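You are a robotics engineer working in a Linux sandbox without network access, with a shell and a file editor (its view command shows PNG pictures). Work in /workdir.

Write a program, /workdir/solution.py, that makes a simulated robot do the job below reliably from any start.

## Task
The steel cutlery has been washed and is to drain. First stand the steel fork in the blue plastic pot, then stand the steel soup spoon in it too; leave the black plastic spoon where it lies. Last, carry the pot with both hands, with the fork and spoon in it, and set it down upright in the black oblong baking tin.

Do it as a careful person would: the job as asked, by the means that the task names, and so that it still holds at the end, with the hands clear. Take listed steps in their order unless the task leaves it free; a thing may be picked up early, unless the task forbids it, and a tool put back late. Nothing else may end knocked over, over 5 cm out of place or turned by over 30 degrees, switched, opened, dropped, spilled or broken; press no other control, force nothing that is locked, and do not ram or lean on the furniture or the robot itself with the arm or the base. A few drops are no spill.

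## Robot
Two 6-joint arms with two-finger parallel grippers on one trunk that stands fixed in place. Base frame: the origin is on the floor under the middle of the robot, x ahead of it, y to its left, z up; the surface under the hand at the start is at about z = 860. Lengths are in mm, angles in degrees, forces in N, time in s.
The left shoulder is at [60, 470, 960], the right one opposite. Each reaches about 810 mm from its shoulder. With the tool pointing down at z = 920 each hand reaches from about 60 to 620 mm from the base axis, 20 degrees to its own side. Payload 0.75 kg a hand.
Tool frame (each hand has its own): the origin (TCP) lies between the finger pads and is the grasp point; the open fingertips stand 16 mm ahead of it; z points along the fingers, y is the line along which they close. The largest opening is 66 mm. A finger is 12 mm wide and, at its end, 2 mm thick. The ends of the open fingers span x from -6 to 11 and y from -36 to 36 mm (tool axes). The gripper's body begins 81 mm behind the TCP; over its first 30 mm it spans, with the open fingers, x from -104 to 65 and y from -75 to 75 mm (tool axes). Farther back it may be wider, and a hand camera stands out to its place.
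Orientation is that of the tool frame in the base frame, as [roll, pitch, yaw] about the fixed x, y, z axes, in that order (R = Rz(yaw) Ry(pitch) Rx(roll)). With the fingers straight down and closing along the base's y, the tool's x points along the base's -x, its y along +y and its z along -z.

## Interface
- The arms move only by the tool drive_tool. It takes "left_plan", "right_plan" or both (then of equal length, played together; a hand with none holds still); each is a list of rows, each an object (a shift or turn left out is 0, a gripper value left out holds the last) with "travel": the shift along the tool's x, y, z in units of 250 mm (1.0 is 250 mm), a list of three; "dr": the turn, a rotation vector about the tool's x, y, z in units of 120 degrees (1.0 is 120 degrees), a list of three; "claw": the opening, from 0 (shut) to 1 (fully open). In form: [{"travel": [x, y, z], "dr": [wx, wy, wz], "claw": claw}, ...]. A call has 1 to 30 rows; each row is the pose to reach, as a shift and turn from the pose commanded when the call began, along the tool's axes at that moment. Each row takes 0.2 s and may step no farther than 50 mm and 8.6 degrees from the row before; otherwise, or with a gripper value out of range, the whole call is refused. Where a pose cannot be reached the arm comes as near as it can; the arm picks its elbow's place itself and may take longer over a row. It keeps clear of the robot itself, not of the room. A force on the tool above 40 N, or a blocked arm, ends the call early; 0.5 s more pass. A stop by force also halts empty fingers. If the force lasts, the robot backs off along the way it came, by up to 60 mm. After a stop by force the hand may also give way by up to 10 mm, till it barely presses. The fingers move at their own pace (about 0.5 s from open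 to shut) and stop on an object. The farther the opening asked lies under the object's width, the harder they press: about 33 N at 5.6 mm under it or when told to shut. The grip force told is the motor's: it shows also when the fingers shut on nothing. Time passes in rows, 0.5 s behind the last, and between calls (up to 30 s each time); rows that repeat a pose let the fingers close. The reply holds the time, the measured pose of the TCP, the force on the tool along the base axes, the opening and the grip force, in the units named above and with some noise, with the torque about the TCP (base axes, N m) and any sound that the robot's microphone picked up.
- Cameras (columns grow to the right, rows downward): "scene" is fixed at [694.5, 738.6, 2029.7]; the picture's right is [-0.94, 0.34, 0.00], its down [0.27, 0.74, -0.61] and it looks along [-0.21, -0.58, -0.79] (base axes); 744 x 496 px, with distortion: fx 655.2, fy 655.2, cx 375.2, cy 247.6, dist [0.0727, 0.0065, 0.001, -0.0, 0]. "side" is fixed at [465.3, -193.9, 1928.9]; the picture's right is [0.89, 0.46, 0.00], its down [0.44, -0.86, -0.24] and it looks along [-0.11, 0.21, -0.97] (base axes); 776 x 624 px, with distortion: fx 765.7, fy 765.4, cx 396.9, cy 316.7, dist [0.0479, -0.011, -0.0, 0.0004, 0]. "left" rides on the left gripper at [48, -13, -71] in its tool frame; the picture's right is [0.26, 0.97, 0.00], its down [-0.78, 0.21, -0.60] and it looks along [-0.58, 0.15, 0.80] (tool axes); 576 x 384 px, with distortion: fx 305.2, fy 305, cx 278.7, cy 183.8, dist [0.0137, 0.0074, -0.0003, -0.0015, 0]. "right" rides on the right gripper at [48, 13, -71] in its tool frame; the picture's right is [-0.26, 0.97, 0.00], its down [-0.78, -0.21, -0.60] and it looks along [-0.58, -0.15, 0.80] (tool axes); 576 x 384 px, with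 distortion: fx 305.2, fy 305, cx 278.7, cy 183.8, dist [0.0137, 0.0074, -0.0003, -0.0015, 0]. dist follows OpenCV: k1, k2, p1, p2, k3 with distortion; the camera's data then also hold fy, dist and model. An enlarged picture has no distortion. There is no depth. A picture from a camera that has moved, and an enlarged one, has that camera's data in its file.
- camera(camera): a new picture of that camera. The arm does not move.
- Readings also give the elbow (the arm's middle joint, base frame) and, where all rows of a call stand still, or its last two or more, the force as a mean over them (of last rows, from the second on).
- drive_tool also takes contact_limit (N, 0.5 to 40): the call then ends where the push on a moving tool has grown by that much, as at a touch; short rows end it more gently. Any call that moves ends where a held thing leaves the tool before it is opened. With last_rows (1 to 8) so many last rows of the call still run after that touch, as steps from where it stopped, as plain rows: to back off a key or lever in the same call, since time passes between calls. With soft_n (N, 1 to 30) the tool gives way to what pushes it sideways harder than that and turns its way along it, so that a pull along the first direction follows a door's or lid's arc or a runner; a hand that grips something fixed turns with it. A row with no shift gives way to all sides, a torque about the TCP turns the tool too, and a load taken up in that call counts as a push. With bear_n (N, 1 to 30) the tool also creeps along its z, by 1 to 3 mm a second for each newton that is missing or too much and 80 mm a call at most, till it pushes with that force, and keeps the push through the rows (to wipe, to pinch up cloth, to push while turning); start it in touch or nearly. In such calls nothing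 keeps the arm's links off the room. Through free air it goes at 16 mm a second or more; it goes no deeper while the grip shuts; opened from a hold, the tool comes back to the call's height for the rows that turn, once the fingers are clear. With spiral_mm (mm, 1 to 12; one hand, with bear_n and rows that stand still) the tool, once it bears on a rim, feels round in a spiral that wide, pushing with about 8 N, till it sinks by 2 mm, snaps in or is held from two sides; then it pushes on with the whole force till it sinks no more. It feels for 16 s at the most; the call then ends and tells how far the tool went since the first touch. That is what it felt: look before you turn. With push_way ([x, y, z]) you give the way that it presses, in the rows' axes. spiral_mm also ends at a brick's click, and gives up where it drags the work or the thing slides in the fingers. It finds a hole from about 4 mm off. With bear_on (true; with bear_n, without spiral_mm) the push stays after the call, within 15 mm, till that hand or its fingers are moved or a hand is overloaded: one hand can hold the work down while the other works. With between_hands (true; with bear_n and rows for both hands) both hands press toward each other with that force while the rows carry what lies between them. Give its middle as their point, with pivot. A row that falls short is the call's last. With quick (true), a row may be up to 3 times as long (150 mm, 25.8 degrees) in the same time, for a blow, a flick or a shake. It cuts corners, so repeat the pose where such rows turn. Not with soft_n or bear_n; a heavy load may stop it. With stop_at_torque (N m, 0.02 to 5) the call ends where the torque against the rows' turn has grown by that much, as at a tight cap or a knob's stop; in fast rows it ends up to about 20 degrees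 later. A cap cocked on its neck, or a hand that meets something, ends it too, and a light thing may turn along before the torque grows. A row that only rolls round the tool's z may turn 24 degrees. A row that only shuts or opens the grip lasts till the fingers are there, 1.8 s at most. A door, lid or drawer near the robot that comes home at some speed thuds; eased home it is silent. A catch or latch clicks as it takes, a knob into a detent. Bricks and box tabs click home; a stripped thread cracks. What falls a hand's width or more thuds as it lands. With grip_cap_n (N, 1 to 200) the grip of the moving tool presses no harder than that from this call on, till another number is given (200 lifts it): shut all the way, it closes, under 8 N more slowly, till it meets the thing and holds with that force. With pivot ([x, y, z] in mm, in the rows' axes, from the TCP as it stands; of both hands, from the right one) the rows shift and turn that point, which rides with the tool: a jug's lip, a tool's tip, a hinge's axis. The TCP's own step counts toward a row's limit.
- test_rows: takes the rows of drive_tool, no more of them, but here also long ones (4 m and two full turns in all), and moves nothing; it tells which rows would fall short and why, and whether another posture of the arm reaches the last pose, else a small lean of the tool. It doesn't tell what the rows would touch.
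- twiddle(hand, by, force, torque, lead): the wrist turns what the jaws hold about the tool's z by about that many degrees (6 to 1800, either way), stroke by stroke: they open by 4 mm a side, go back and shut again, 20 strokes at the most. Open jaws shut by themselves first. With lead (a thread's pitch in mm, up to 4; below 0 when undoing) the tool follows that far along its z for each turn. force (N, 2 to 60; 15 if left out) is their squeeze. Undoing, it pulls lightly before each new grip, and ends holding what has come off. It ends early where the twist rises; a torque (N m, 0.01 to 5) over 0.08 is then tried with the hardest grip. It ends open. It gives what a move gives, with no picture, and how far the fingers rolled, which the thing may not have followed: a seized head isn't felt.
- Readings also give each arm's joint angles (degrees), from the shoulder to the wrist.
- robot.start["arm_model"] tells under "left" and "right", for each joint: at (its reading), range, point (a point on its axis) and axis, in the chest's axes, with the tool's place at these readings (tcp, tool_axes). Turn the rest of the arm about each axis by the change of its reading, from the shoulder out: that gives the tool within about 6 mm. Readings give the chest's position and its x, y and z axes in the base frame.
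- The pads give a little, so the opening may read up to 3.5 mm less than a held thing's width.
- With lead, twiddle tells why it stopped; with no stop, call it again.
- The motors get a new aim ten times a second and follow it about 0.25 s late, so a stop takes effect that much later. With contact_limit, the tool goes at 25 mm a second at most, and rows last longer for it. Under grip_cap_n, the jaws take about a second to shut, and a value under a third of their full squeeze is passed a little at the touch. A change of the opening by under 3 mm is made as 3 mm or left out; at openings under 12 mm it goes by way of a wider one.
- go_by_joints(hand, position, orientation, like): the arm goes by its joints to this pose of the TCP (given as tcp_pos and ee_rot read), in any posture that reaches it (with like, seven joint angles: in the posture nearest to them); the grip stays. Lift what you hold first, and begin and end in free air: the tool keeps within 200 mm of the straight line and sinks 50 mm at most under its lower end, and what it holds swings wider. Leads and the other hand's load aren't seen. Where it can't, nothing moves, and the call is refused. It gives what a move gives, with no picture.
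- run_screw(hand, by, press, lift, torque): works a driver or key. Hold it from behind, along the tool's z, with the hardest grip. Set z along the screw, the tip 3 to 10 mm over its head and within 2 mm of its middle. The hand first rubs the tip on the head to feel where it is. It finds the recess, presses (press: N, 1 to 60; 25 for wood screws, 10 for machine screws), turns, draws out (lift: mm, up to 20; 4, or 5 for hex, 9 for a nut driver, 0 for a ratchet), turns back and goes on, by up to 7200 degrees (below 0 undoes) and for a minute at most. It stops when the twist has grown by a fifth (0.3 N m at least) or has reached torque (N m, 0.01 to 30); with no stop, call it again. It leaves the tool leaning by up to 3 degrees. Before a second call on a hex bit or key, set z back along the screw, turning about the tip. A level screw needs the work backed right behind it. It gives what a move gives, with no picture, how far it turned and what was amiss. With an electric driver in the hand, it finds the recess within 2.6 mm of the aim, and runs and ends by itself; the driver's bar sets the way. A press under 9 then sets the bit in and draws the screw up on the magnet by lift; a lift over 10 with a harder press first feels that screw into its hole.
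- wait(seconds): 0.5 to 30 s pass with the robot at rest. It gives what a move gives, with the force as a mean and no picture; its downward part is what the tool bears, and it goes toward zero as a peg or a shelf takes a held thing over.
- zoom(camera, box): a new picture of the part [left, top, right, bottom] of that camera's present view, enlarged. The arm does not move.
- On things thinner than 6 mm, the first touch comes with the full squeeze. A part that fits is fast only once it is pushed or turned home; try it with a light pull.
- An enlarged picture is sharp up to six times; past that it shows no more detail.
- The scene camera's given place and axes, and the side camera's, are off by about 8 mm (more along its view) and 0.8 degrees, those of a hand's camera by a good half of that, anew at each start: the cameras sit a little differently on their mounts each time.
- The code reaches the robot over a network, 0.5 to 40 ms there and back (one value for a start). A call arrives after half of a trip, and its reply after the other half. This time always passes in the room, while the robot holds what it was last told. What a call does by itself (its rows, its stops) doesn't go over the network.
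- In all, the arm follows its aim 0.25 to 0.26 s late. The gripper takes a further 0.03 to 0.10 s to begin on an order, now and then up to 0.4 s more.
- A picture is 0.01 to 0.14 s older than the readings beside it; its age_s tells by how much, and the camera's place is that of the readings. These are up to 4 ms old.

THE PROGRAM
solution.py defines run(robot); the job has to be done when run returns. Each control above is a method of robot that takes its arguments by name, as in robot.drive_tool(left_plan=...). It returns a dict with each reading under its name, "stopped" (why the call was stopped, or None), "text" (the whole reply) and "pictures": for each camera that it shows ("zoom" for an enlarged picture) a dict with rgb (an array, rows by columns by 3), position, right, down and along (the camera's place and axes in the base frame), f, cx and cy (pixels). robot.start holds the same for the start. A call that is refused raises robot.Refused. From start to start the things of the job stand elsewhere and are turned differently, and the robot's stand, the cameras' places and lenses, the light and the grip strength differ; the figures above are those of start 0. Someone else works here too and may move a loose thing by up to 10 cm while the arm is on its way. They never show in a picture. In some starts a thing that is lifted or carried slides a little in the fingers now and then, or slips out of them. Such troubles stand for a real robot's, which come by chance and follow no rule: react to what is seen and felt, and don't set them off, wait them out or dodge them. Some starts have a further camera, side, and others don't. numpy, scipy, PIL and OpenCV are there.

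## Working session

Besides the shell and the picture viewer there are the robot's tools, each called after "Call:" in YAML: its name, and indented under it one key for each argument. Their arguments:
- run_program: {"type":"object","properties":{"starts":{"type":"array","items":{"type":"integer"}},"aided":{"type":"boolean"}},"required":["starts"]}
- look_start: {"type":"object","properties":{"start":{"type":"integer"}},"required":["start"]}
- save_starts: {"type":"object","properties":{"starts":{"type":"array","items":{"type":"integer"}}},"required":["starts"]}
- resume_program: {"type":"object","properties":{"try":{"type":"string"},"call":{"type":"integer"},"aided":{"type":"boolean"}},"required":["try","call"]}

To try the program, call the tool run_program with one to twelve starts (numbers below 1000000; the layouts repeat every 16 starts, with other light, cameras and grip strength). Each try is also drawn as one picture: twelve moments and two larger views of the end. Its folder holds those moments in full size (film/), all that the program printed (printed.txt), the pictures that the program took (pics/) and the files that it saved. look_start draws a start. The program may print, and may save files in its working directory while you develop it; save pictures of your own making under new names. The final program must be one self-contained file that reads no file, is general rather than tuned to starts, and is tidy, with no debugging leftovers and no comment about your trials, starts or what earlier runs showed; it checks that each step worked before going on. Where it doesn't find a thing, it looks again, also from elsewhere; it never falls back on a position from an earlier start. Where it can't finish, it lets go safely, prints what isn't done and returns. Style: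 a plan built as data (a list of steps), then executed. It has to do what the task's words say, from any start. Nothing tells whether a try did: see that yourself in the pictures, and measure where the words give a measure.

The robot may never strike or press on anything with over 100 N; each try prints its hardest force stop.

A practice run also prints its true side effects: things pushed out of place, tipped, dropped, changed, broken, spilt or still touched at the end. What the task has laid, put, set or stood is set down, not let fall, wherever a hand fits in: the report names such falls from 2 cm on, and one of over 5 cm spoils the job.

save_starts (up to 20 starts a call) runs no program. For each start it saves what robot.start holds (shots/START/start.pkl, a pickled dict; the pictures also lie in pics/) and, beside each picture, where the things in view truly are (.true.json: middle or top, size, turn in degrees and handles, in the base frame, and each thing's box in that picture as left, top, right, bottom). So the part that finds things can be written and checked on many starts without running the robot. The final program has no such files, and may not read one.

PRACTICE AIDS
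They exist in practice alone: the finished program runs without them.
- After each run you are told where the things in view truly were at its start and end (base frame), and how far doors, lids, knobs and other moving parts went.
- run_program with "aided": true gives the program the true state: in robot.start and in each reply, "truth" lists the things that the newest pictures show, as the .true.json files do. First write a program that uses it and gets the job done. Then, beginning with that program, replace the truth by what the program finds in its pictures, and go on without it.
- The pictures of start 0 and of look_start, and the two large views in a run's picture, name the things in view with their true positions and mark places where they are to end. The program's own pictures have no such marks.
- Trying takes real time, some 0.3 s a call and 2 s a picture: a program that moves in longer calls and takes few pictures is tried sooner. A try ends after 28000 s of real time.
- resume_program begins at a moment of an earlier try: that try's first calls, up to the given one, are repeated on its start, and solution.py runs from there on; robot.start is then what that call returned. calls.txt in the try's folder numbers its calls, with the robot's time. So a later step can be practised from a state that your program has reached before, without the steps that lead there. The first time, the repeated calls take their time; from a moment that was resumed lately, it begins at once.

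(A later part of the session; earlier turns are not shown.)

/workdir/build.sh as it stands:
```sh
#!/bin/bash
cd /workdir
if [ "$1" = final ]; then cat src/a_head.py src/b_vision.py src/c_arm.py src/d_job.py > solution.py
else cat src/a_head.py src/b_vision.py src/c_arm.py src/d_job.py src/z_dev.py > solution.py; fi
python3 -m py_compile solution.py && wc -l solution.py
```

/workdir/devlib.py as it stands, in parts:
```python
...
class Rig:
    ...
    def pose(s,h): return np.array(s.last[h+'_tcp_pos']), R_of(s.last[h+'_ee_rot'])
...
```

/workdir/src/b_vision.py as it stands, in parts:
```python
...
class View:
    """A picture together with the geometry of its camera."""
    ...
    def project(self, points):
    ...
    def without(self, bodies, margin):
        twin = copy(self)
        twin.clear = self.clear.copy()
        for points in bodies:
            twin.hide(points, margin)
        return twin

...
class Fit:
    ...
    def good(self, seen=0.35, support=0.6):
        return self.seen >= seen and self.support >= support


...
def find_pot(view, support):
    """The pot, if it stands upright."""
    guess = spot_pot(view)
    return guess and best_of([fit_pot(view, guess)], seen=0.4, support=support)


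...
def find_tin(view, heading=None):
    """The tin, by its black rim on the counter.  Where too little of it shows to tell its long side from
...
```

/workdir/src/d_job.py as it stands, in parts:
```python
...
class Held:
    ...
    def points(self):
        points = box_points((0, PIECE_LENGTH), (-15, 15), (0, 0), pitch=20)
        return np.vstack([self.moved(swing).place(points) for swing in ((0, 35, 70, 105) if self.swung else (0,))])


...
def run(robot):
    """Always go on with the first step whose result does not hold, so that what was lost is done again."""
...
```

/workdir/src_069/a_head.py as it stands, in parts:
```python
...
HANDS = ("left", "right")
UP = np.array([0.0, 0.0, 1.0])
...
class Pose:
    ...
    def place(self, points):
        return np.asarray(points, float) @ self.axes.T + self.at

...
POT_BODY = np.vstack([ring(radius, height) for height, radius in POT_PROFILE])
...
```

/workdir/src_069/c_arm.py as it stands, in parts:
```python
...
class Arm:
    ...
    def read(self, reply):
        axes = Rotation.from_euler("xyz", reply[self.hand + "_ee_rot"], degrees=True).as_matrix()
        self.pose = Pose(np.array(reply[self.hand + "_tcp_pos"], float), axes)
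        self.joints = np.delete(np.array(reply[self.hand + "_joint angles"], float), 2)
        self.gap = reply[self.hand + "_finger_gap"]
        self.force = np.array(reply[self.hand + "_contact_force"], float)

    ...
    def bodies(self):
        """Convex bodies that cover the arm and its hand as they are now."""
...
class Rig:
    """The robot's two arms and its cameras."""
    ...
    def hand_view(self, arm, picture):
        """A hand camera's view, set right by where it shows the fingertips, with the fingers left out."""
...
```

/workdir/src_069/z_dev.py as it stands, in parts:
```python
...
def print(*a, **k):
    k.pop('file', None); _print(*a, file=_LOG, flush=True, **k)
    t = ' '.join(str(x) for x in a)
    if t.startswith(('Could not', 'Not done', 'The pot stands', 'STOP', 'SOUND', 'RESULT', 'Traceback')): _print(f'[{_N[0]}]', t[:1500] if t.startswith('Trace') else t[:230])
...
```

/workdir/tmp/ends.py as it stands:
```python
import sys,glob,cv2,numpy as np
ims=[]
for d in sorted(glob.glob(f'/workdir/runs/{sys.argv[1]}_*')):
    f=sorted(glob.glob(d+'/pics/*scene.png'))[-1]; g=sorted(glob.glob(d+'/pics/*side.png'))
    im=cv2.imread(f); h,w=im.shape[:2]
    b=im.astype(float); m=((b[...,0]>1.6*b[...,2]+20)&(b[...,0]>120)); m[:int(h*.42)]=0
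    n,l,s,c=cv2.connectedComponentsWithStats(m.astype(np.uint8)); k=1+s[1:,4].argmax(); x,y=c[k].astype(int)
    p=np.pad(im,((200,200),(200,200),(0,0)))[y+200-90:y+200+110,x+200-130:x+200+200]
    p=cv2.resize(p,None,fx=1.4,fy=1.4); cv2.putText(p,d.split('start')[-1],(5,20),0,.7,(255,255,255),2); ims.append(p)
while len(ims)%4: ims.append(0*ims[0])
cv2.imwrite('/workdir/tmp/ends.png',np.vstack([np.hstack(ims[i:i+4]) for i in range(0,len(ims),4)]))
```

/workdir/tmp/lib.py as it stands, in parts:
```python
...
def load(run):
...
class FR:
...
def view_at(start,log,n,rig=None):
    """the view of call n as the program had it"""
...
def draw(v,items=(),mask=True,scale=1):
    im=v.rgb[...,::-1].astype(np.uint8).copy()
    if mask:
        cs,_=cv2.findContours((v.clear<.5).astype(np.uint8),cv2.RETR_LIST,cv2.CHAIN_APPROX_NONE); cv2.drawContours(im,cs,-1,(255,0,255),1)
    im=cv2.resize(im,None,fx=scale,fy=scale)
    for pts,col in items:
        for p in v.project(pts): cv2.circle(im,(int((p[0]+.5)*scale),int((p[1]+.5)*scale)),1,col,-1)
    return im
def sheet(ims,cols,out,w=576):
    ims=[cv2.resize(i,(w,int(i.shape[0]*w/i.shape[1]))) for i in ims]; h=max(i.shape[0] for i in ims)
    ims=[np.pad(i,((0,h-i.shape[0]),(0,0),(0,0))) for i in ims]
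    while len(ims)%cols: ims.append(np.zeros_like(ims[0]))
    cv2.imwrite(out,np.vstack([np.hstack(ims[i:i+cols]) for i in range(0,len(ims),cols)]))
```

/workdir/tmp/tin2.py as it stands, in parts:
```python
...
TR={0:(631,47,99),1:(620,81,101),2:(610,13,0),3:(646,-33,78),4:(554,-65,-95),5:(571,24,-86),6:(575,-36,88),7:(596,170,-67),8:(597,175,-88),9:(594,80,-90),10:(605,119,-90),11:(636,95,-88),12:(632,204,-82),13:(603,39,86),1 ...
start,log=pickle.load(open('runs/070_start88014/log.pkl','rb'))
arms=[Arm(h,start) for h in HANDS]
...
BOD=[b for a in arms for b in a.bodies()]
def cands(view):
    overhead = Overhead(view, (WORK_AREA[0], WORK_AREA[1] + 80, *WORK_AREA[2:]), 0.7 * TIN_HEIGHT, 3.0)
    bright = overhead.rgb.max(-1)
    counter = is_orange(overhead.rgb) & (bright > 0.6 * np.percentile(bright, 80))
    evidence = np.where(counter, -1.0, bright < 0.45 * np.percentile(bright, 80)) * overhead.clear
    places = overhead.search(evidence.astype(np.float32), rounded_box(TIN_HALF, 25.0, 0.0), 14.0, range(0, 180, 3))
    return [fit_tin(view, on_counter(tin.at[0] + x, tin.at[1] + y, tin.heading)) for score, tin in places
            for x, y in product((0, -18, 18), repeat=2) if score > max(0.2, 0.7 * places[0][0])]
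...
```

```bash
cd /workdir && cat > tmp/tin7.py <<'E'
exec(open('/workdir/tmp/tin2.py').read().split("if __name__")[0])
PT={0:(372,57),1:(374,100),2:(376,50),3:(302,-37),4:(356,0),5:(265,132),6:(387,50),7:(353,50),8:(388,50),9:(387,103),10:(386,129),11:(275,99),12:(381,177),13:(353,50),14:(366,50),15:(386,-48)}
ims=[]
for f in '051_start105/pics/007_scene 053_start129/pics/007_scene 053_start130/pics/008_side 058_start1010/pics/008_scene 065_start4002/pics/008_scene 066_start4015/pics/009_scene 067_start777010/pics/007_scene 069_start88002/pics/007_scene 052_start122/pics/008_side 056_start13/pics/009_scene 060_start300009/pics/008_scene'.split():
    f='runs/'+f+'.png'; k=int(f.split('start')[1].split('/')[0])%16
    p=json.load(open(f[:-3]+'json')); p['rgb']=cv2.imread(f)[...,::-1].copy()
    v=View(p).without(BOD,6); pot=find_pot(v,.55); v=v.without([pot.place(POT_BODY)],2)
    F=cands(v); old=max((x for x in F if x.good(.35,.7)),key=lambda x:x.contrast); new=max(F,key=lambda x:(x.seen>.25)*x.support*x.contrast)
    want=np.array(TR[k][:2])-PT[k]
    print(f[5:22],*['%s err %s sup %.2f con %.2f |'%(n,x.pose.at[:2]-pot.at[:2]-want,x.support,x.contrast) for n,x in (('old',old),('new',new))])
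    if np.hypot(*(old.pose.at-new.pose.at)[:2])>10:
      for x in (old,new):
        im=draw(v,[(x.pose.place(x.points[x.edges>0]),(0,255,0)),(x.pose.place(x.points[(x.edges==0)&x.clear]),(0,0,255))],scale=2)
        c=(v.project(x.pose.at)*2).astype(int); ims.append(np.pad(im,((400,400),(400,400),(0,0)))[c[1]+400-230:c[1]+400+230,c[0]+400-320:c[0]+400+320])
sheet(ims,2,'tmp/chk.png',w=640)
E
python3 tmp/tin7.py
```

```text
051_start105/pics old err [-2.8 10. ] sup 0.96 con 1.64 | new err [-2.7  3.2] sup 0.97 con 1.63 |
053_start129/pics old err [2.9 7.8] sup 0.94 con 1.79 | new err [-0.6  2.7] sup 0.94 con 1.79 |
053_start130/pics old err [-0.2 -2.8] sup 0.81 con 1.84 | new err [12.8 -3.1] sup 0.93 con 1.74 |
058_start1010/pic old err [1.3 2.1] sup 0.86 con 1.68 | new err [17.7  2.3] sup 0.94 con 1.60 |
065_start4002/pic old err [-3.2  3.5] sup 0.95 con 1.60 | new err [-2.9 -2.1] sup 0.99 con 1.60 |
066_start4015/pic old err [1.6 7.2] sup 0.98 con 1.70 | new err [1.3 0.9] sup 0.98 con 1.70 |
067_start777010/p old err [ -6.  -10.7] sup 0.90 con 1.46 | new err [ 0.8 -1.7] sup 0.96 con 1.36 |
069_start88002/pi old err [-2.4  8.7] sup 0.95 con 1.60 | new err [-2.3  2.9] sup 0.97 con 1.58 |
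052_start122/pics old err [1.6 3.5] sup 0.95 con 1.81 | new err [-2.4  0.1] sup 1.00 con 1.74 |
056_start13/pics/ old err [ 9.7 -4.1] sup 0.89 con 1.85 | new err [ 4.1 -3.2] sup 0.96 con 1.73 |
060_start300009/p old err [-0.6 -0.2] sup 0.96 con 1.75 | new err [ 4.1 -0.1] sup 0.98 con 1.71 |
```

View /workdir/tmp/chk.png

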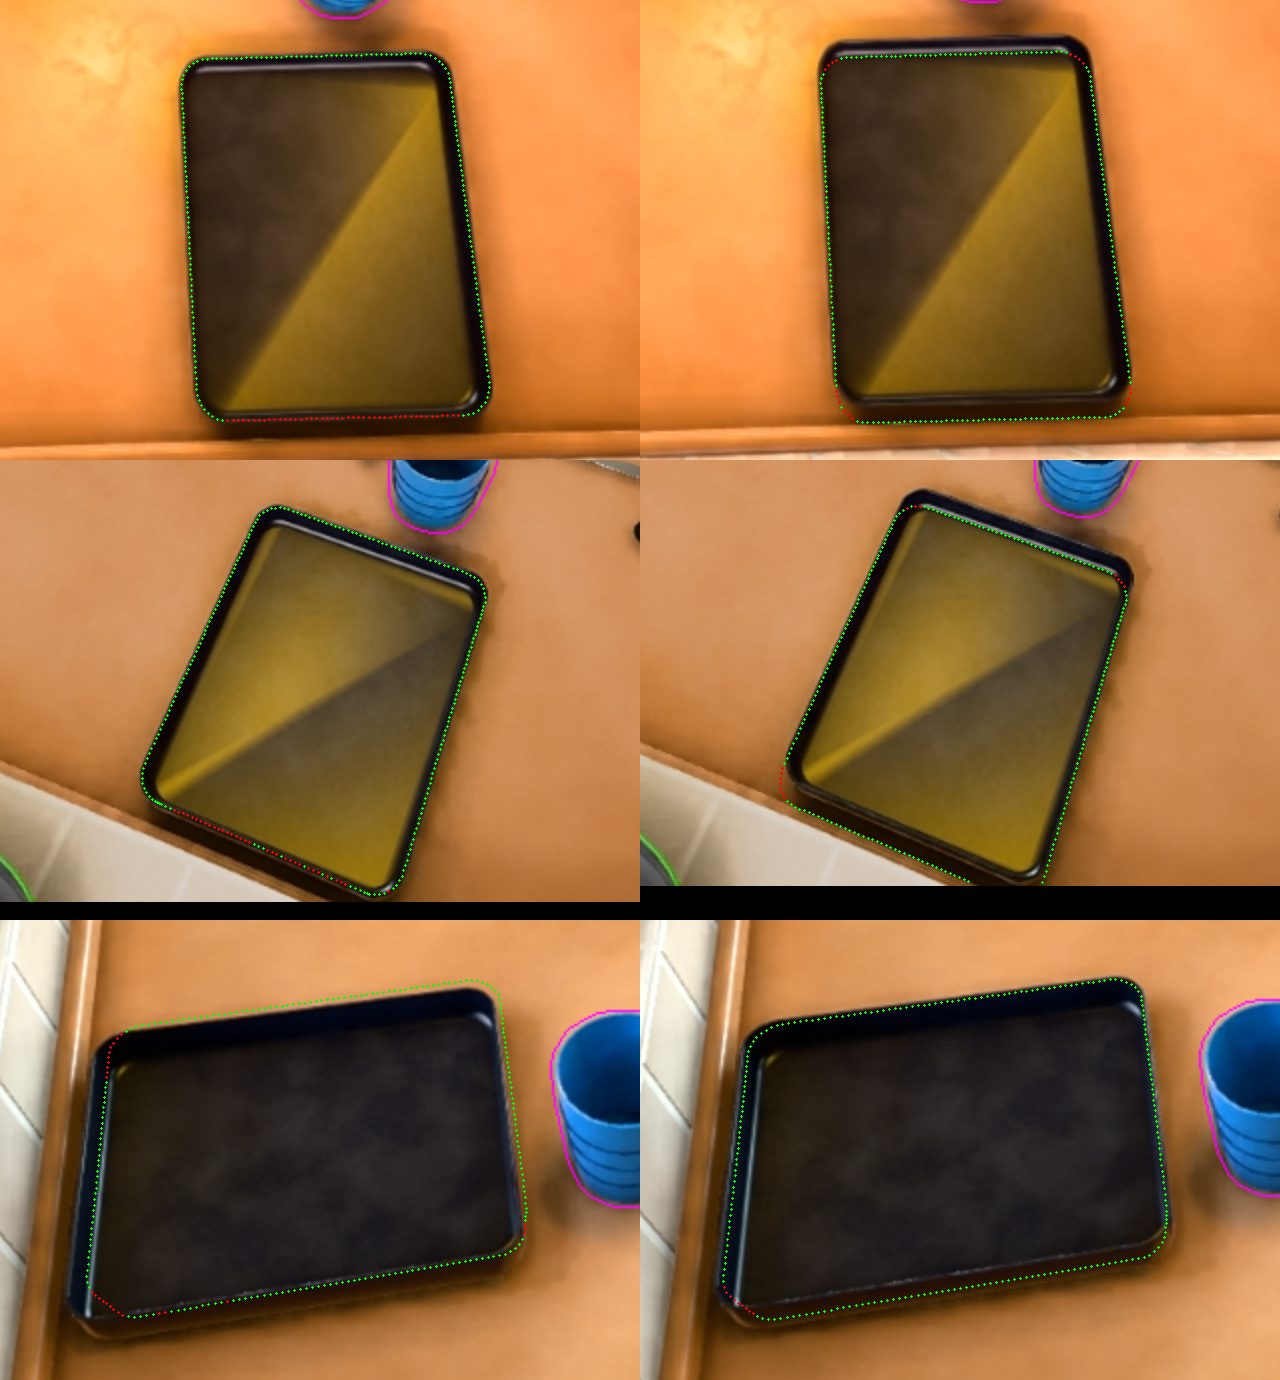

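```bash
cd /workdir && cat > tmp/tin8.py <<'E'
exec(open('/workdir/tmp/tin2.py').read().split("if __name__")[0])
import re
def old_find(view):
    f=max((x for x in cands(view) if x.good(.35,.7)),key=lambda x:x.contrast,default=None); return f and f.pose
def one(run):
    k=int(run.split('start')[1])%16; T=TR[k]
    try: start,log=load(run)
    except Exception as e: return []
    tr=open(f'runs/{run}/trace.txt').read(); out=[]
    st=[int(x) for x in re.findall(r'\[(\d+)\] steady',tr)]
    ns=[n for n,x in enumerate(log) if x and x[0]=='camera' and x[1]['camera'] in('scene','side') and st and st[0]<n<st[-1]]
    ns=ns[:1]+ns[-1:]
    hs=[n for n,x in enumerate(log) if x and x[0]=='camera' and x[1]['camera'] in HANDS and abs(x[2][x[1]['camera']+'_tcp_pos'][2]-1150)<8 and x[2][x[1]['camera']+'_finger_gap']>60][:4]
    for n in ns+hs:
        v,rig=view_at(start,log,n)
        if n in ns:
            v=v.without([b for a in rig.arms.values() for b in a.bodies()],6)
            c=np.mean([a.pose.at for a in rig.arms.values()],0); v=v.without([Pose(c-UP*88).place(POT_BODY)],6)
        else:
            pot=find_pot(v,.75); v=v.without([pot.place(POT_BODY)] if pot else [],2)
        j=lambda t: None if t is None else ('ok' if np.hypot(*(t.at[:2]-T[:2]))<55 and abs((t.heading-T[2]+90)%180-90)<10 else 'WRONG %s %.0f'%(t.at[:2],t.heading))
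        out.append((run,n,'carry' if n in ns else 'hand',j(old_find(v)),j(find_tin(v,T[2] if n in ns else None))))
    return out
if __name__=='__main__':
    runs=[os.path.basename(os.path.dirname(f)) for f in sorted(glob.glob('runs/0*/log.pkl'))][-95:]
    with mp.Pool(2) as P: R=sum(P.map(one,runs,chunksize=2),[])
    print(Counter((r[2],str(r[3])[:5],str(r[4])[:5]) for r in R))
    for r in R:
        if 'WRONG' in str(r): print(r)
E
OMP_NUM_THREADS=1 OPENBLAS_NUM_THREADS=1 timeout 560 python3 tmp/tin8.py
```

```text
multiprocessing.pool.RemoteTraceback: 
"""
Traceback (most recent call last):
  File "/workdir/tmp/tin8.py", line 13, in one
    hs=[n for n,x in enumerate(log) if x and x[0]=='camera' and x[1]['camera'] in HANDS and abs(x[2][x[1]['camera']+'_tcp_pos'][2]-1150)<8 and x[2][x[1]['camera']+'_finger_gap']>60][:4]
                                                                                                ~~~~^^^^^^^^^^^^^^^^^^^^^^^^^^^
KeyError: 'left_tcp_pos'
"""

The above exception was the direct cause of the following exception:

Traceback (most recent call last):
  File "/workdir/tmp/tin8.py", line 26, in <module>
    with mp.Pool(2) as P: R=sum(P.map(one,runs,chunksize=2),[])
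                                ~~~~~^^^^^^^^^^^^^^^^^^^^^^
KeyError: 'left_tcp_pos'
```

```bash
cd /workdir && python3 - <<'E'
p='tmp/tin8.py'; s=open(p).read()
s=s.replace("""abs(x[2][x[1]['camera']+'_tcp_pos'][2]-1150)<8 and x[2][x[1]['camera']+'_finger_gap']>60]""","""isinstance(log[n-1][2],dict) and abs(log[n-1][2].get(x[1]['camera']+'_tcp_pos',[0,0,0])[2]-1150)<8 and log[n-1][2][x[1]['camera']+'_finger_gap']>60]""")
open(p,'w').write(s)
E
OMP_NUM_THREADS=1 OPENBLAS_NUM_THREADS=1 timeout 560 python3 tmp/tin8.py
```

```text
(no output)
```

```bash
cd /workdir && pkill -f tin8; python3 - <<'E'
p='tmp/tin8.py'; s=open(p).read()
s=s[:s.index("if __name__")]+'''
if __name__=='__main__':
    runs=[os.path.basename(os.path.dirname(f)) for f in sorted(glob.glob('runs/0*/log.pkl'))][::-1][int(sys.argv[1])::2]
    R=[]; t=time.time()
    for run in runs:
        R+=one(run)
        if time.time()-t>130: break
    print(run,Counter((r[2],str(r[3])[:5],str(r[4])[:5]) for r in R))
    for r in R:
        if 'WRONG' in str(r): print(r)
'''
open(p,'w').write(s)
E
export OMP_NUM_THREADS=1 OPENBLAS_NUM_THREADS=1; timeout 200 python3 tmp/tin8.py 0 & timeout 200 python3 tmp/tin8.py 1; wait
```

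```text
  File "/workdir/tmp/tin8.py", line 1
    exec(open('/workdir/tmp/tin2.py').read().split("
                                                   ^
SyntaxError: unterminated string literal (detected at line 1)
  File "/workdir/tmp/tin8.py", line 1
    exec(open('/workdir/tmp/tin2.py').read().split("
                                                   ^
SyntaxError: unterminated string literal (detected at line 1)
```

```bash
cd /workdir && cat > tmp/tin8.py <<'E'
exec(open('/workdir/tmp/tin2.py').read().split("if __name__")[0])
import re
def old_find(view):
    f=max((x for x in cands(view) if x.good(.35,.7)),key=lambda x:x.contrast,default=None); return f and f.pose
def one(run):
    k=int(run.split('start')[1])%16; T=TR[k]
    try: start,log=load(run)
    except Exception as e: return []
    tr=open(f'runs/{run}/trace.txt').read(); out=[]
    st=[int(x) for x in re.findall(r'\[(\d+)\] steady',tr)]
    ns=[n for n,x in enumerate(log) if x and x[0]=='camera' and x[1]['camera'] in('scene','side') and st and st[0]<n<st[-1]]
    ns=ns[:1]+ns[-1:]
    hs=[n for n,x in enumerate(log) if n>1 and x[0]=='camera' and x[1]['camera'] in HANDS and isinstance(log[n-1][2],dict) and abs(log[n-1][2].get(x[1]['camera']+'_tcp_pos',[0,0,0])[2]-1150)<8 and log[n-1][2][x[1]['camera']+'_finger_gap']>60][:4]
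    rig=Rig(FR(start))
    for n in ns+hs:
        for _,_,r in log[1:n+1]:
            if isinstance(r,dict) and 'left_tcp_pos' in r: last=r
        for a in rig.arms.values(): a.read(last)
        cam=log[n][1]['camera']; pic=log[n][2]['pictures'][cam]
        if n in ns:
            v=View(pic).without([b for a in rig.arms.values() for b in a.bodies()],6)
            c=np.mean([a.pose.at for a in rig.arms.values()],0); v=v.without([Pose(c-UP*88).place(POT_BODY)],6)
        else:
            v=rig.hand_view(rig.arms[cam],pic); pot=find_pot(v,.75); v=v.without([pot.place(POT_BODY)] if pot else [],2)
        j=lambda t: None if t is None else ('ok' if np.hypot(*(t.at[:2]-T[:2]))<55 and abs((t.heading-T[2]+90)%180-90)<10 else 'WRONG %s %.0f'%(t.at[:2],t.heading))
        out.append((run,n,'carry' if n in ns else 'hand',j(old_find(v)),j(find_tin(v,T[2] if n in ns else None))))
    return out
runs=[os.path.basename(os.path.dirname(f)) for f in sorted(glob.glob('runs/0*/log.pkl'))][::-1][int(sys.argv[1])::2]
R=[]; t=time.time()
for run in runs:
    R+=one(run)
    if time.time()-t>130: break
print(run,Counter((r[2],str(r[3])[:5],str(r[4])[:5]) for r in R))
for r in R:
    if 'WRONG' in str(r): print(r)
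E
export OMP_NUM_THREADS=1 OPENBLAS_NUM_THREADS=1; timeout 200 python3 tmp/tin8.py 0 & timeout 200 python3 tmp/tin8.py 1; wait
```

```text
054_start145 Counter({('carry', 'ok', 'ok'): 47, ('carry', 'None', 'None'): 7, ('carry', 'None', 'ok'): 3, ('carry', 'WRONG', 'ok'): 1})
('057_start158', 251, 'carry', 'WRONG [562.5  22. ] 15', 'ok')
054_start144 Counter({('carry', 'ok', 'ok'): 49, ('carry', 'None', 'ok'): 4, ('carry', 'None', 'None'): 2, ('carry', 'WRONG', 'ok'): 1})
('055_start154', 198, 'carry', 'WRONG [637.8 153.3] 0', 'ok')
```

```bash
cd /workdir && awk 'length>120' src/[a-d]_*.py; cp -r src src_071; ./build.sh final; cp solution.py tmp/final_071.py; diff tmp/final_069.py solution.py; wc -l solution.py
```

```text
1945 solution.py
558,559c558,565
< def find_tin(view):
<     """The tin, by its black rim on the counter."""
---
> def clearest_tin(view, guesses):
>     fits = [fit_tin(view, guess) for guess in guesses]
>     return max(fits, key=lambda fit: (fit.seen > 0.25) * fit.support * fit.contrast)
> 
> 
> def find_tin(view, heading=None):
>     """The tin, by its black rim on the counter.  Where too little of it shows to tell its long side from
>     its short one, only the heading that it had before can decide."""
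565,568c571,580
<     fits = [fit_tin(view, on_counter(tin.at[0] + x, tin.at[1] + y, tin.heading)) for score, tin in places
<             for x, y in product((0, -18, 18), repeat=2) if score > max(0.2, 0.7 * places[0][0])]
<     fit = max((fit for fit in fits if fit.good(0.35, 0.7)), key=lambda fit: fit.contrast, default=None)
<     return fit and fit.pose
---
>     if places[0][0] < 0.2:
>         return None
>     first = clearest_tin(view, [on_counter(tin.at[0] + x, tin.at[1] + y, tin.heading) for score, tin in places
>                                 for x, y in product((0, -18, 18), repeat=2) if score > 0.7 * places[0][0]])
>     crosswise = clearest_tin(view, [first.pose.then(Pose(np.ptp(TIN_HALF) * np.array([x, y, 0]), turn(0, 0, 90)))
>                                     for x, y in product((-1, 1), repeat=2)])
>     fits = [fit for fit in (first, crosswise) if fit.support > max(first.support, crosswise.support) - 0.12]
>     if len(fits) > 1:
>         fits = [fit for fit in fits if heading is not None and abs(wrapped(2 * (fit.pose.heading - heading))) < 90]
>     return best_of(fits, seen=0.3, support=0.7)
1652c1664
<     tins = {camera: (view, tin) for camera, view in views.items() if (tin := find_tin(view))}
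---
>     tins = {camera: (view, tin) for camera, view in views.items() if (tin := find_tin(view, job.room.tin.heading))}
1756c1768
<         tin = find_tin(view)
---
>         tin = find_tin(view, before.heading)
1945 solution.py
```

Call:
run_program:
  starts: [91000,91001,91002,91003,91004,91005,91006,91007,91008,91009,91010,91011]

```text
start 91000: the program ran to its end; ended at 344 s after 286 calls; force stops 0; side effects: none; picture: runs/071_start91000/film.png
truly, at the start (base frame, mm): fork middle [279.0, 193.0, 863.0], turned 173.0 degrees; cutlery pot middle [388.0, 50.0, 918.0], turned -90.0 degrees; soup spoon middle [350.0, -149.0, 863.0], turned 88.0 degrees; pie tin middle [597.0, 175.0, 877.0], turned -88.0 degrees; salad spoon middle [358.0, 350.0, 863.0], turned -90.0 degrees; drinking bottle cap middle [600.0, 510.0, 1077.0], turned -90.0 degrees
truly, at the end (base frame, mm): fork middle [564.0, 92.0, 946.0], turned 159.0 degrees; cutlery pot middle [544.0, 92.0, 922.0], turned -90.0 degrees; soup spoon middle [553.0, 111.0, 946.0], turned -136.0 degrees; pie tin middle [597.0, 175.0, 877.0], turned -88.0 degrees; salad spoon middle [358.0, 350.0, 863.0], turned -90.0 degrees
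Could not pick up the fork: the fork is no longer under the hand.
The pot stands in the tin with the fork and the spoon in it.

start 91001: the program ran to its end; ended at 336 s after 267 calls; force stops 0; side effects: none; picture: runs/071_start91001/film.png
truly, at the start (base frame, mm): fork middle [294.0, 180.0, 863.0], turned -90.0 degrees; cutlery pot middle [387.0, 103.0, 918.0], turned 107.0 degrees; soup spoon middle [369.0, -168.0, 863.0], turned -95.0 degrees; pie tin middle [594.0, 80.0, 877.0], turned -91.0 degrees; salad spoon middle [324.0, 350.0, 863.0], turned -90.0 degrees
truly, at the end (base frame, mm): fork middle [581.0, 70.0, 945.0], turned 180.0 degrees; cutlery pot middle [561.0, 64.0, 922.0], turned 109.0 degrees; soup spoon middle [577.0, 66.0, 948.0], turned -153.0 degrees; pie tin middle [594.0, 80.0, 877.0], turned -91.0 degrees; salad spoon middle [324.0, 350.0, 863.0], turned -90.0 degrees
truly, parts that move: cutlery drawer slides from 0 (shut) to 351 (open) mm: 0 at the start, 0 to 0 on the way, 0 at the end
The pot stands in the tin with the fork and the spoon in it.

start 91002: the program ran to its end; ended at 306 s after 257 calls; force stops 0; side effects: none; picture: runs/071_start91002/film.png
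truly, at the start (base frame, mm): fork middle [303.0, 180.0, 863.0], turned -90.0 degrees; cutlery pot middle [386.0, 129.0, 918.0], turned -17.0 degrees; soup spoon middle [427.0, -106.0, 863.0], turned 92.0 degrees; pie tin middle [605.0, 119.0, 877.0], turned -90.0 degrees; salad spoon middle [333.0, 350.0, 863.0], turned -90.0 degrees; drinking bottle cap middle [600.0, 510.0, 1077.0], turned -90.0 degrees
truly, at the end (base frame, mm): fork middle [571.0, 86.0, 945.0], turned -177.0 degrees; cutlery pot middle [552.0, 76.0, 922.0], turned -17.0 degrees; soup spoon middle [574.0, 72.0, 949.0], turned -158.0 degrees; pie tin middle [605.0, 119.0, 877.0], turned -90.0 degrees; salad spoon middle [333.0, 350.0, 863.0], turned -90.0 degrees
The pot stands in the tin with the fork and the spoon in it.

start 91003: the program ran to its end; ended at 343 s after 282 calls; force stops 0; side effects: none; picture: runs/071_start91003/film.png
truly, at the start (base frame, mm): fork middle [288.0, 234.0, 863.0], turned -28.0 degrees; cutlery pot middle [275.0, 99.0, 918.0], turned 23.0 degrees; soup spoon middle [320.0, -155.0, 863.0], turned 169.0 degrees; pie tin middle [636.0, 95.0, 877.0], turned -88.0 degrees; salad spoon middle [352.0, 400.0, 863.0], turned -90.0 degrees
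truly, at the end (base frame, mm): fork middle [600.0, 68.0, 945.0], turned 148.0 degrees; cutlery pot middle [579.0, 72.0, 922.0], turned 6.0 degrees; soup spoon middle [593.0, 86.0, 945.0], turned -145.0 degrees; pie tin middle [636.0, 95.0, 877.0], turned -88.0 degrees; salad spoon middle [352.0, 400.0, 863.0], turned -90.0 degrees
truly, parts that move: cutlery drawer slides from 0 (shut) to 351 (open) mm: 0 at the start, 0 to 0 on the way, 0 at the end; utensil drawer slides from 0 (shut) to 351 (open) mm: 0 at the start, 0 to 0 on the way, 0 at the end
Could not stand the fork in the pot: the pot is not under the hand.
The pot stands in the tin with the fork and the spoon in it.

start 91004: the program ran to its end; ended at 311 s after 270 calls; force stops 0; side effects: none; picture: runs/071_start91004/film.png
truly, at the start (base frame, mm): fork middle [294.0, 230.0, 863.0], turned -90.0 degrees; cutlery pot middle [381.0, 177.0, 918.0], turned -123.0 degrees; soup spoon middle [271.0, -64.0, 863.0], turned -112.0 degrees; pie tin middle [632.0, 204.0, 877.0], turned -82.0 degrees; salad spoon middle [324.0, 400.0, 863.0], turned -90.0 degrees; drinking bottle cap middle [600.0, 560.0, 1077.0], turned -90.0 degrees
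truly, at the end (base frame, mm): fork middle [614.0, 108.0, 948.0], turned 155.0 degrees; cutlery pot middle [591.0, 118.0, 922.0], turned -139.0 degrees; soup spoon middle [606.0, 110.0, 947.0], turned 161.0 degrees; pie tin middle [632.0, 204.0, 877.0], turned -82.0 degrees; salad spoon middle [324.0, 400.0, 863.0], turned -90.0 degrees
truly, parts that move: cutlery drawer slides from 0 (shut) to 351 (open) mm: 0 at the start, 0 to 0 on the way, 0 at the end; utensil drawer slides from 0 (shut) to 351 (open) mm: 0 at the start, 0 to 0 on the way, 0 at the end
Could not pick up the fork: the fork is no longer under the hand.
The pot stands in the tin with the fork and the spoon in it.

start 91005: the program ran to its end; ended at 332 s after 268 calls; force stops 0; side effects: none; picture: runs/071_start91005/film.png
truly, at the start (base frame, mm): fork middle [290.0, 156.0, 863.0], turned 10.0 degrees; cutlery pot middle [353.0, 50.0, 918.0], turned -90.0 degrees; soup spoon middle [291.0, -184.0, 863.0], turned -104.0 degrees; pie tin middle [603.0, 39.0, 877.0], turned 86.0 degrees; salad spoon middle [323.0, 350.0, 863.0], turned -90.0 degrees
truly, at the end (base frame, mm): fork middle [598.0, 27.0, 949.0], turned 173.0 degrees; cutlery pot middle [576.0, 24.0, 922.0], turned -92.0 degrees; soup spoon middle [589.0, 40.0, 945.0], turned -148.0 degrees; pie tin middle [603.0, 39.0, 877.0], turned 86.0 degrees; salad spoon middle [323.0, 350.0, 863.0], turned -90.0 degrees
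truly, parts that move: utensil drawer slides from 0 (shut) to 351 (open) mm: 0 at the start, 0 to 0 on the way, 0 at the end; cutlery drawer slides from 0 (shut) to 351 (open) mm: 0 at the start, 0 to 0 on the way, 0 at the end
The pot stands in the tin with the fork and the spoon in it.

start 91006: the program ran to its end; ended at 303 s after 262 calls; force stops 0; side effects: none; picture: runs/071_start91006/film.png
truly, at the start (base frame, mm): fork middle [263.0, 169.0, 863.0], turned -154.0 degrees; cutlery pot middle [366.0, 50.0, 918.0], turned -90.0 degrees; soup spoon middle [313.0, -117.0, 863.0], turned 67.0 degrees; pie tin middle [588.0, 65.0, 877.0], turned 104.0 degrees; salad spoon middle [336.0, 350.0, 863.0], turned -90.0 degrees
truly, at the end (base frame, mm): fork middle [569.0, 80.0, 945.0], turned 173.0 degrees; cutlery pot middle [549.0, 77.0, 922.0], turned -79.0 degrees; soup spoon middle [568.0, 71.0, 948.0], turned -163.0 degrees; pie tin middle [588.0, 65.0, 877.0], turned 105.0 degrees; salad spoon middle [336.0, 350.0, 863.0], turned -90.0 degrees
truly, parts that move: cutlery drawer slides from 0 (shut) to 351 (open) mm: 0 at the start, 0 to 0 on the way, 0 at the end
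The pot stands in the tin with the fork and the spoon in it.

start 91007: the program ran to its end; ended at 305 s after 252 calls; force stops 0; side effects: none; picture: runs/071_start91007/film.png
truly, at the start (base frame, mm): fork middle [289.0, 191.0, 863.0], turned -169.0 degrees; cutlery pot middle [386.0, -48.0, 918.0], turned -153.0 degrees; soup spoon middle [244.0, 46.0, 863.0], turned 77.0 degrees; pie tin middle [611.0, -80.0, 877.0], turned -95.0 degrees; salad spoon middle [347.0, 350.0, 863.0], turned -90.0 degrees
truly, at the end (base frame, mm): fork middle [620.0, -58.0, 949.0], turned 175.0 degrees; cutlery pot middle [594.0, -58.0, 922.0], turned -154.0 degrees; soup spoon middle [612.0, -48.0, 945.0], turned -168.0 degrees; pie tin middle [611.0, -80.0, 877.0], turned -95.0 degrees; salad spoon middle [347.0, 350.0, 863.0], turned -90.0 degrees
truly, parts that move: cutlery drawer slides from 0 (shut) to 351 (open) mm: 0 at the start, 0 to 0 on the way, 0 at the end; utensil drawer slides from 0 (shut) to 351 (open) mm: 0 at the start, 0 to 0 on the way, 0 at the end
The pot stands in the tin with the fork and the spoon in it.

start 91008: the program ran to its end; ended at 325 s after 267 calls; force stops 0; side effects: none; picture: runs/071_start91008/film.png
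truly, at the start (base frame, mm): fork middle [294.0, 180.0, 863.0], turned -90.0 degrees; cutlery pot middle [372.0, 57.0, 918.0], turned -92.0 degrees; soup spoon middle [368.0, -143.0, 863.0], turned -97.0 degrees; pie tin middle [631.0, 47.0, 877.0], turned 99.0 degrees; salad spoon middle [324.0, 350.0, 863.0], turned -90.0 degrees
truly, at the end (base frame, mm): fork middle [600.0, 43.0, 946.0], turned 165.0 degrees; cutlery pot middle [579.0, 39.0, 922.0], turned -94.0 degrees; soup spoon middle [589.0, 56.0, 946.0], turned -133.0 degrees; pie tin middle [631.0, 47.0, 877.0], turned 99.0 degrees; salad spoon middle [324.0, 350.0, 863.0], turned -90.0 degrees
truly, parts that move: cutlery drawer slides from 0 (shut) to 351 (open) mm: 0 at the start, 0 to 0 on the way, 0 at the end; utensil drawer slides from 0 (shut) to 351 (open) mm: 0 at the start, 0 to 0 on the way, 0 at the end
The pot stands in the tin with the fork and the spoon in it.

start 91009: the program ran to its end; ended at 463 s after 369 calls; force stops 0; side effects: none; picture: runs/071_start91009/film.png
truly, at the start (base frame, mm): fork middle [273.0, 229.0, 863.0], turned 102.0 degrees; cutlery pot middle [374.0, 100.0, 918.0], turned -90.0 degrees; soup spoon middle [275.0, -124.0, 863.0], turned -107.0 degrees; pie tin middle [620.0, 81.0, 877.0], turned 101.0 degrees; salad spoon middle [344.0, 400.0, 863.0], turned -90.0 degrees
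truly, at the end (base frame, mm): fork middle [598.0, 58.0, 945.0], turned 125.0 degrees; cutlery pot middle [580.0, 70.0, 922.0], turned -124.0 degrees; soup spoon middle [596.0, 64.0, 947.0], turned 173.0 degrees; pie tin middle [620.0, 81.0, 877.0], turned 101.0 degrees; salad spoon middle [344.0, 400.0, 863.0], turned -90.0 degrees
truly, parts that move: utensil drawer slides from 0 (shut) to 351 (open) mm: 0 at the start, 0 to 0 on the way, 0 at the end; cutlery drawer slides from 0 (shut) to 351 (open) mm: 0 at the start, 0 to 0 on the way, 0 at the end
Could not pick up the fork: the pot has been moved.
Could not stand the fork in the pot: this grip on the fork will not do.
The pot stands in the tin with the fork and the spoon in it.

start 91010: the program ran to its end; ended at 315 s after 268 calls; force stops 0; side effects: none; picture: runs/071_start91010/film.png
truly, at the start (base frame, mm): fork middle [279.0, 187.0, 863.0], turned -89.0 degrees; cutlery pot middle [376.0, 50.0, 918.0], turned -90.0 degrees; soup spoon middle [276.0, -53.0, 862.0], turned 15.0 degrees; pie tin middle [610.0, 13.0, 877.0], turned 0.0 degrees; salad spoon middle [346.0, 350.0, 863.0], turned -90.0 degrees
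truly, at the end (base frame, mm): fork middle [567.0, 21.0, 947.0], turned -179.0 degrees; cutlery pot middle [546.0, 13.0, 922.0], turned -94.0 degrees; soup spoon middle [559.0, 20.0, 947.0], turned -160.0 degrees; pie tin middle [610.0, 13.0, 877.0], turned 0.0 degrees; salad spoon middle [346.0, 350.0, 863.0], turned -90.0 degrees
truly, parts that move: cutlery drawer slides from 0 (shut) to 351 (open) mm: 0 at the start, 0 to 0 on the way, 0 at the end; utensil drawer slides from 0 (shut) to 351 (open) mm: 0 at the start, 0 to 0 on the way, 0 at the end
Could not pick up the fork: the fork is no longer under the hand.
The pot stands in the tin with the fork and the spoon in it.

start 91011: the program ran to its end; ended at 340 s after 277 calls; force stops 0; side effects: none; picture: runs/071_start91011/film.png
truly, at the start (base frame, mm): fork middle [309.0, 127.0, 863.0], turned 104.0 degrees; cutlery pot middle [302.0, -37.0, 918.0], turned -100.0 degrees; soup spoon middle [366.0, -187.0, 863.0], turned -35.0 degrees; pie tin middle [646.0, -33.0, 877.0], turned 78.0 degrees; salad spoon middle [380.0, 300.0, 863.0], turned -90.0 degrees
truly, at the end (base frame, mm): fork middle [621.0, -17.0, 948.0], turned -174.0 degrees; cutlery pot middle [596.0, -19.0, 922.0], turned -96.0 degrees; soup spoon middle [611.0, -29.0, 946.0], turned 155.0 degrees; pie tin middle [646.0, -33.0, 877.0], turned 78.0 degrees; salad spoon middle [380.0, 300.0, 863.0], turned -90.0 degrees
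truly, parts that move: utensil drawer slides from 0 (shut) to 351 (open) mm: 0 at the start, 0 to 0 on the way, 0 at the end
The pot stands in the tin with the fork and the spoon in it.
```

```bash
cd /workdir && python3 tmp/ends.py 071; grep -n "TIN_HALF\|POT_R\|^POT\|^TIN" solution.py | head -20
```

```text
29:POT_HEIGHT = 115.0
30:POT_FLOOR = 7.0
31:POT_PROFILE = ((0.0, 39.8), (23.0, 43.0), (46.0, 45.3), (69.0, 46.8), (92.0, 47.7), (115.0, 47.5))
32:POT_RIDGES = ((26.5, 44.0), (53.0, 46.4), (79.0, 47.9))
33:POT_RADIUS = 48.0
34:TIN_HALF = np.array([147.5, 117.5])
35:TIN_HEIGHT = 35.0
135:POT_BODY = np.vstack([ring(radius, height) for height, radius in POT_PROFILE])
136:TIN_BODY = np.vstack([rounded_box(TIN_HALF, 25.0, TIN_HEIGHT), rounded_box(TIN_HALF - 4, 21.0, 2.0)])
480:        ridges = ([level(heading + onward) * radius + UP * z for (z, radius), heading in product(POT_RIDGES, headings)]
541:    crown = after.silhouette(pot.place(np.vstack([ring(POT_RADIUS, POT_HEIGHT), ring(85.0, 180.0)])))
570:    places = overhead.search(evidence.astype(np.float32), rounded_box(TIN_HALF, 25.0, 0.0), 14.0, range(0, 180, 3))
575:    crosswise = clearest_tin(view, [first.pose.then(Pose(np.ptp(TIN_HALF) * np.array([x, y, 0]), turn(0, 0, 90)))
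799:            gaps.append(outside(norm(local[:, :2]) - POT_RADIUS, local[:, 2] - POT_HEIGHT))
805:            from_wall = np.abs(outside(*(np.abs(local[:, :2]) - TIN_HALF + 6.0).T)) - 6.0
1322:        if norm((head - job.room.pot.at)[:2]) < 2.0 * POT_RADIUS and arm.pose.at[2] > COUNTER_Z + POT_HEIGHT:
1430:    marks = job.room.pot.place(np.vstack([ring(POT_RADIUS + 28.0, POT_HEIGHT, 48), POT_BODY[::4]]))
1517:SPOT_RANGE = np.array([82.0, 54.0])            # how far from the tin's middle the pot may be set down
1583:    return tin.place(np.pad(grid * SPOT_RANGE, ((0, 0), (0, 1)))) * [1, 1, 0] + UP * COUNTER_Z, norm(grid) ** 2
1592:    return places, np.where(room > POT_RADIUS + 12.0, costs, np.inf)
```

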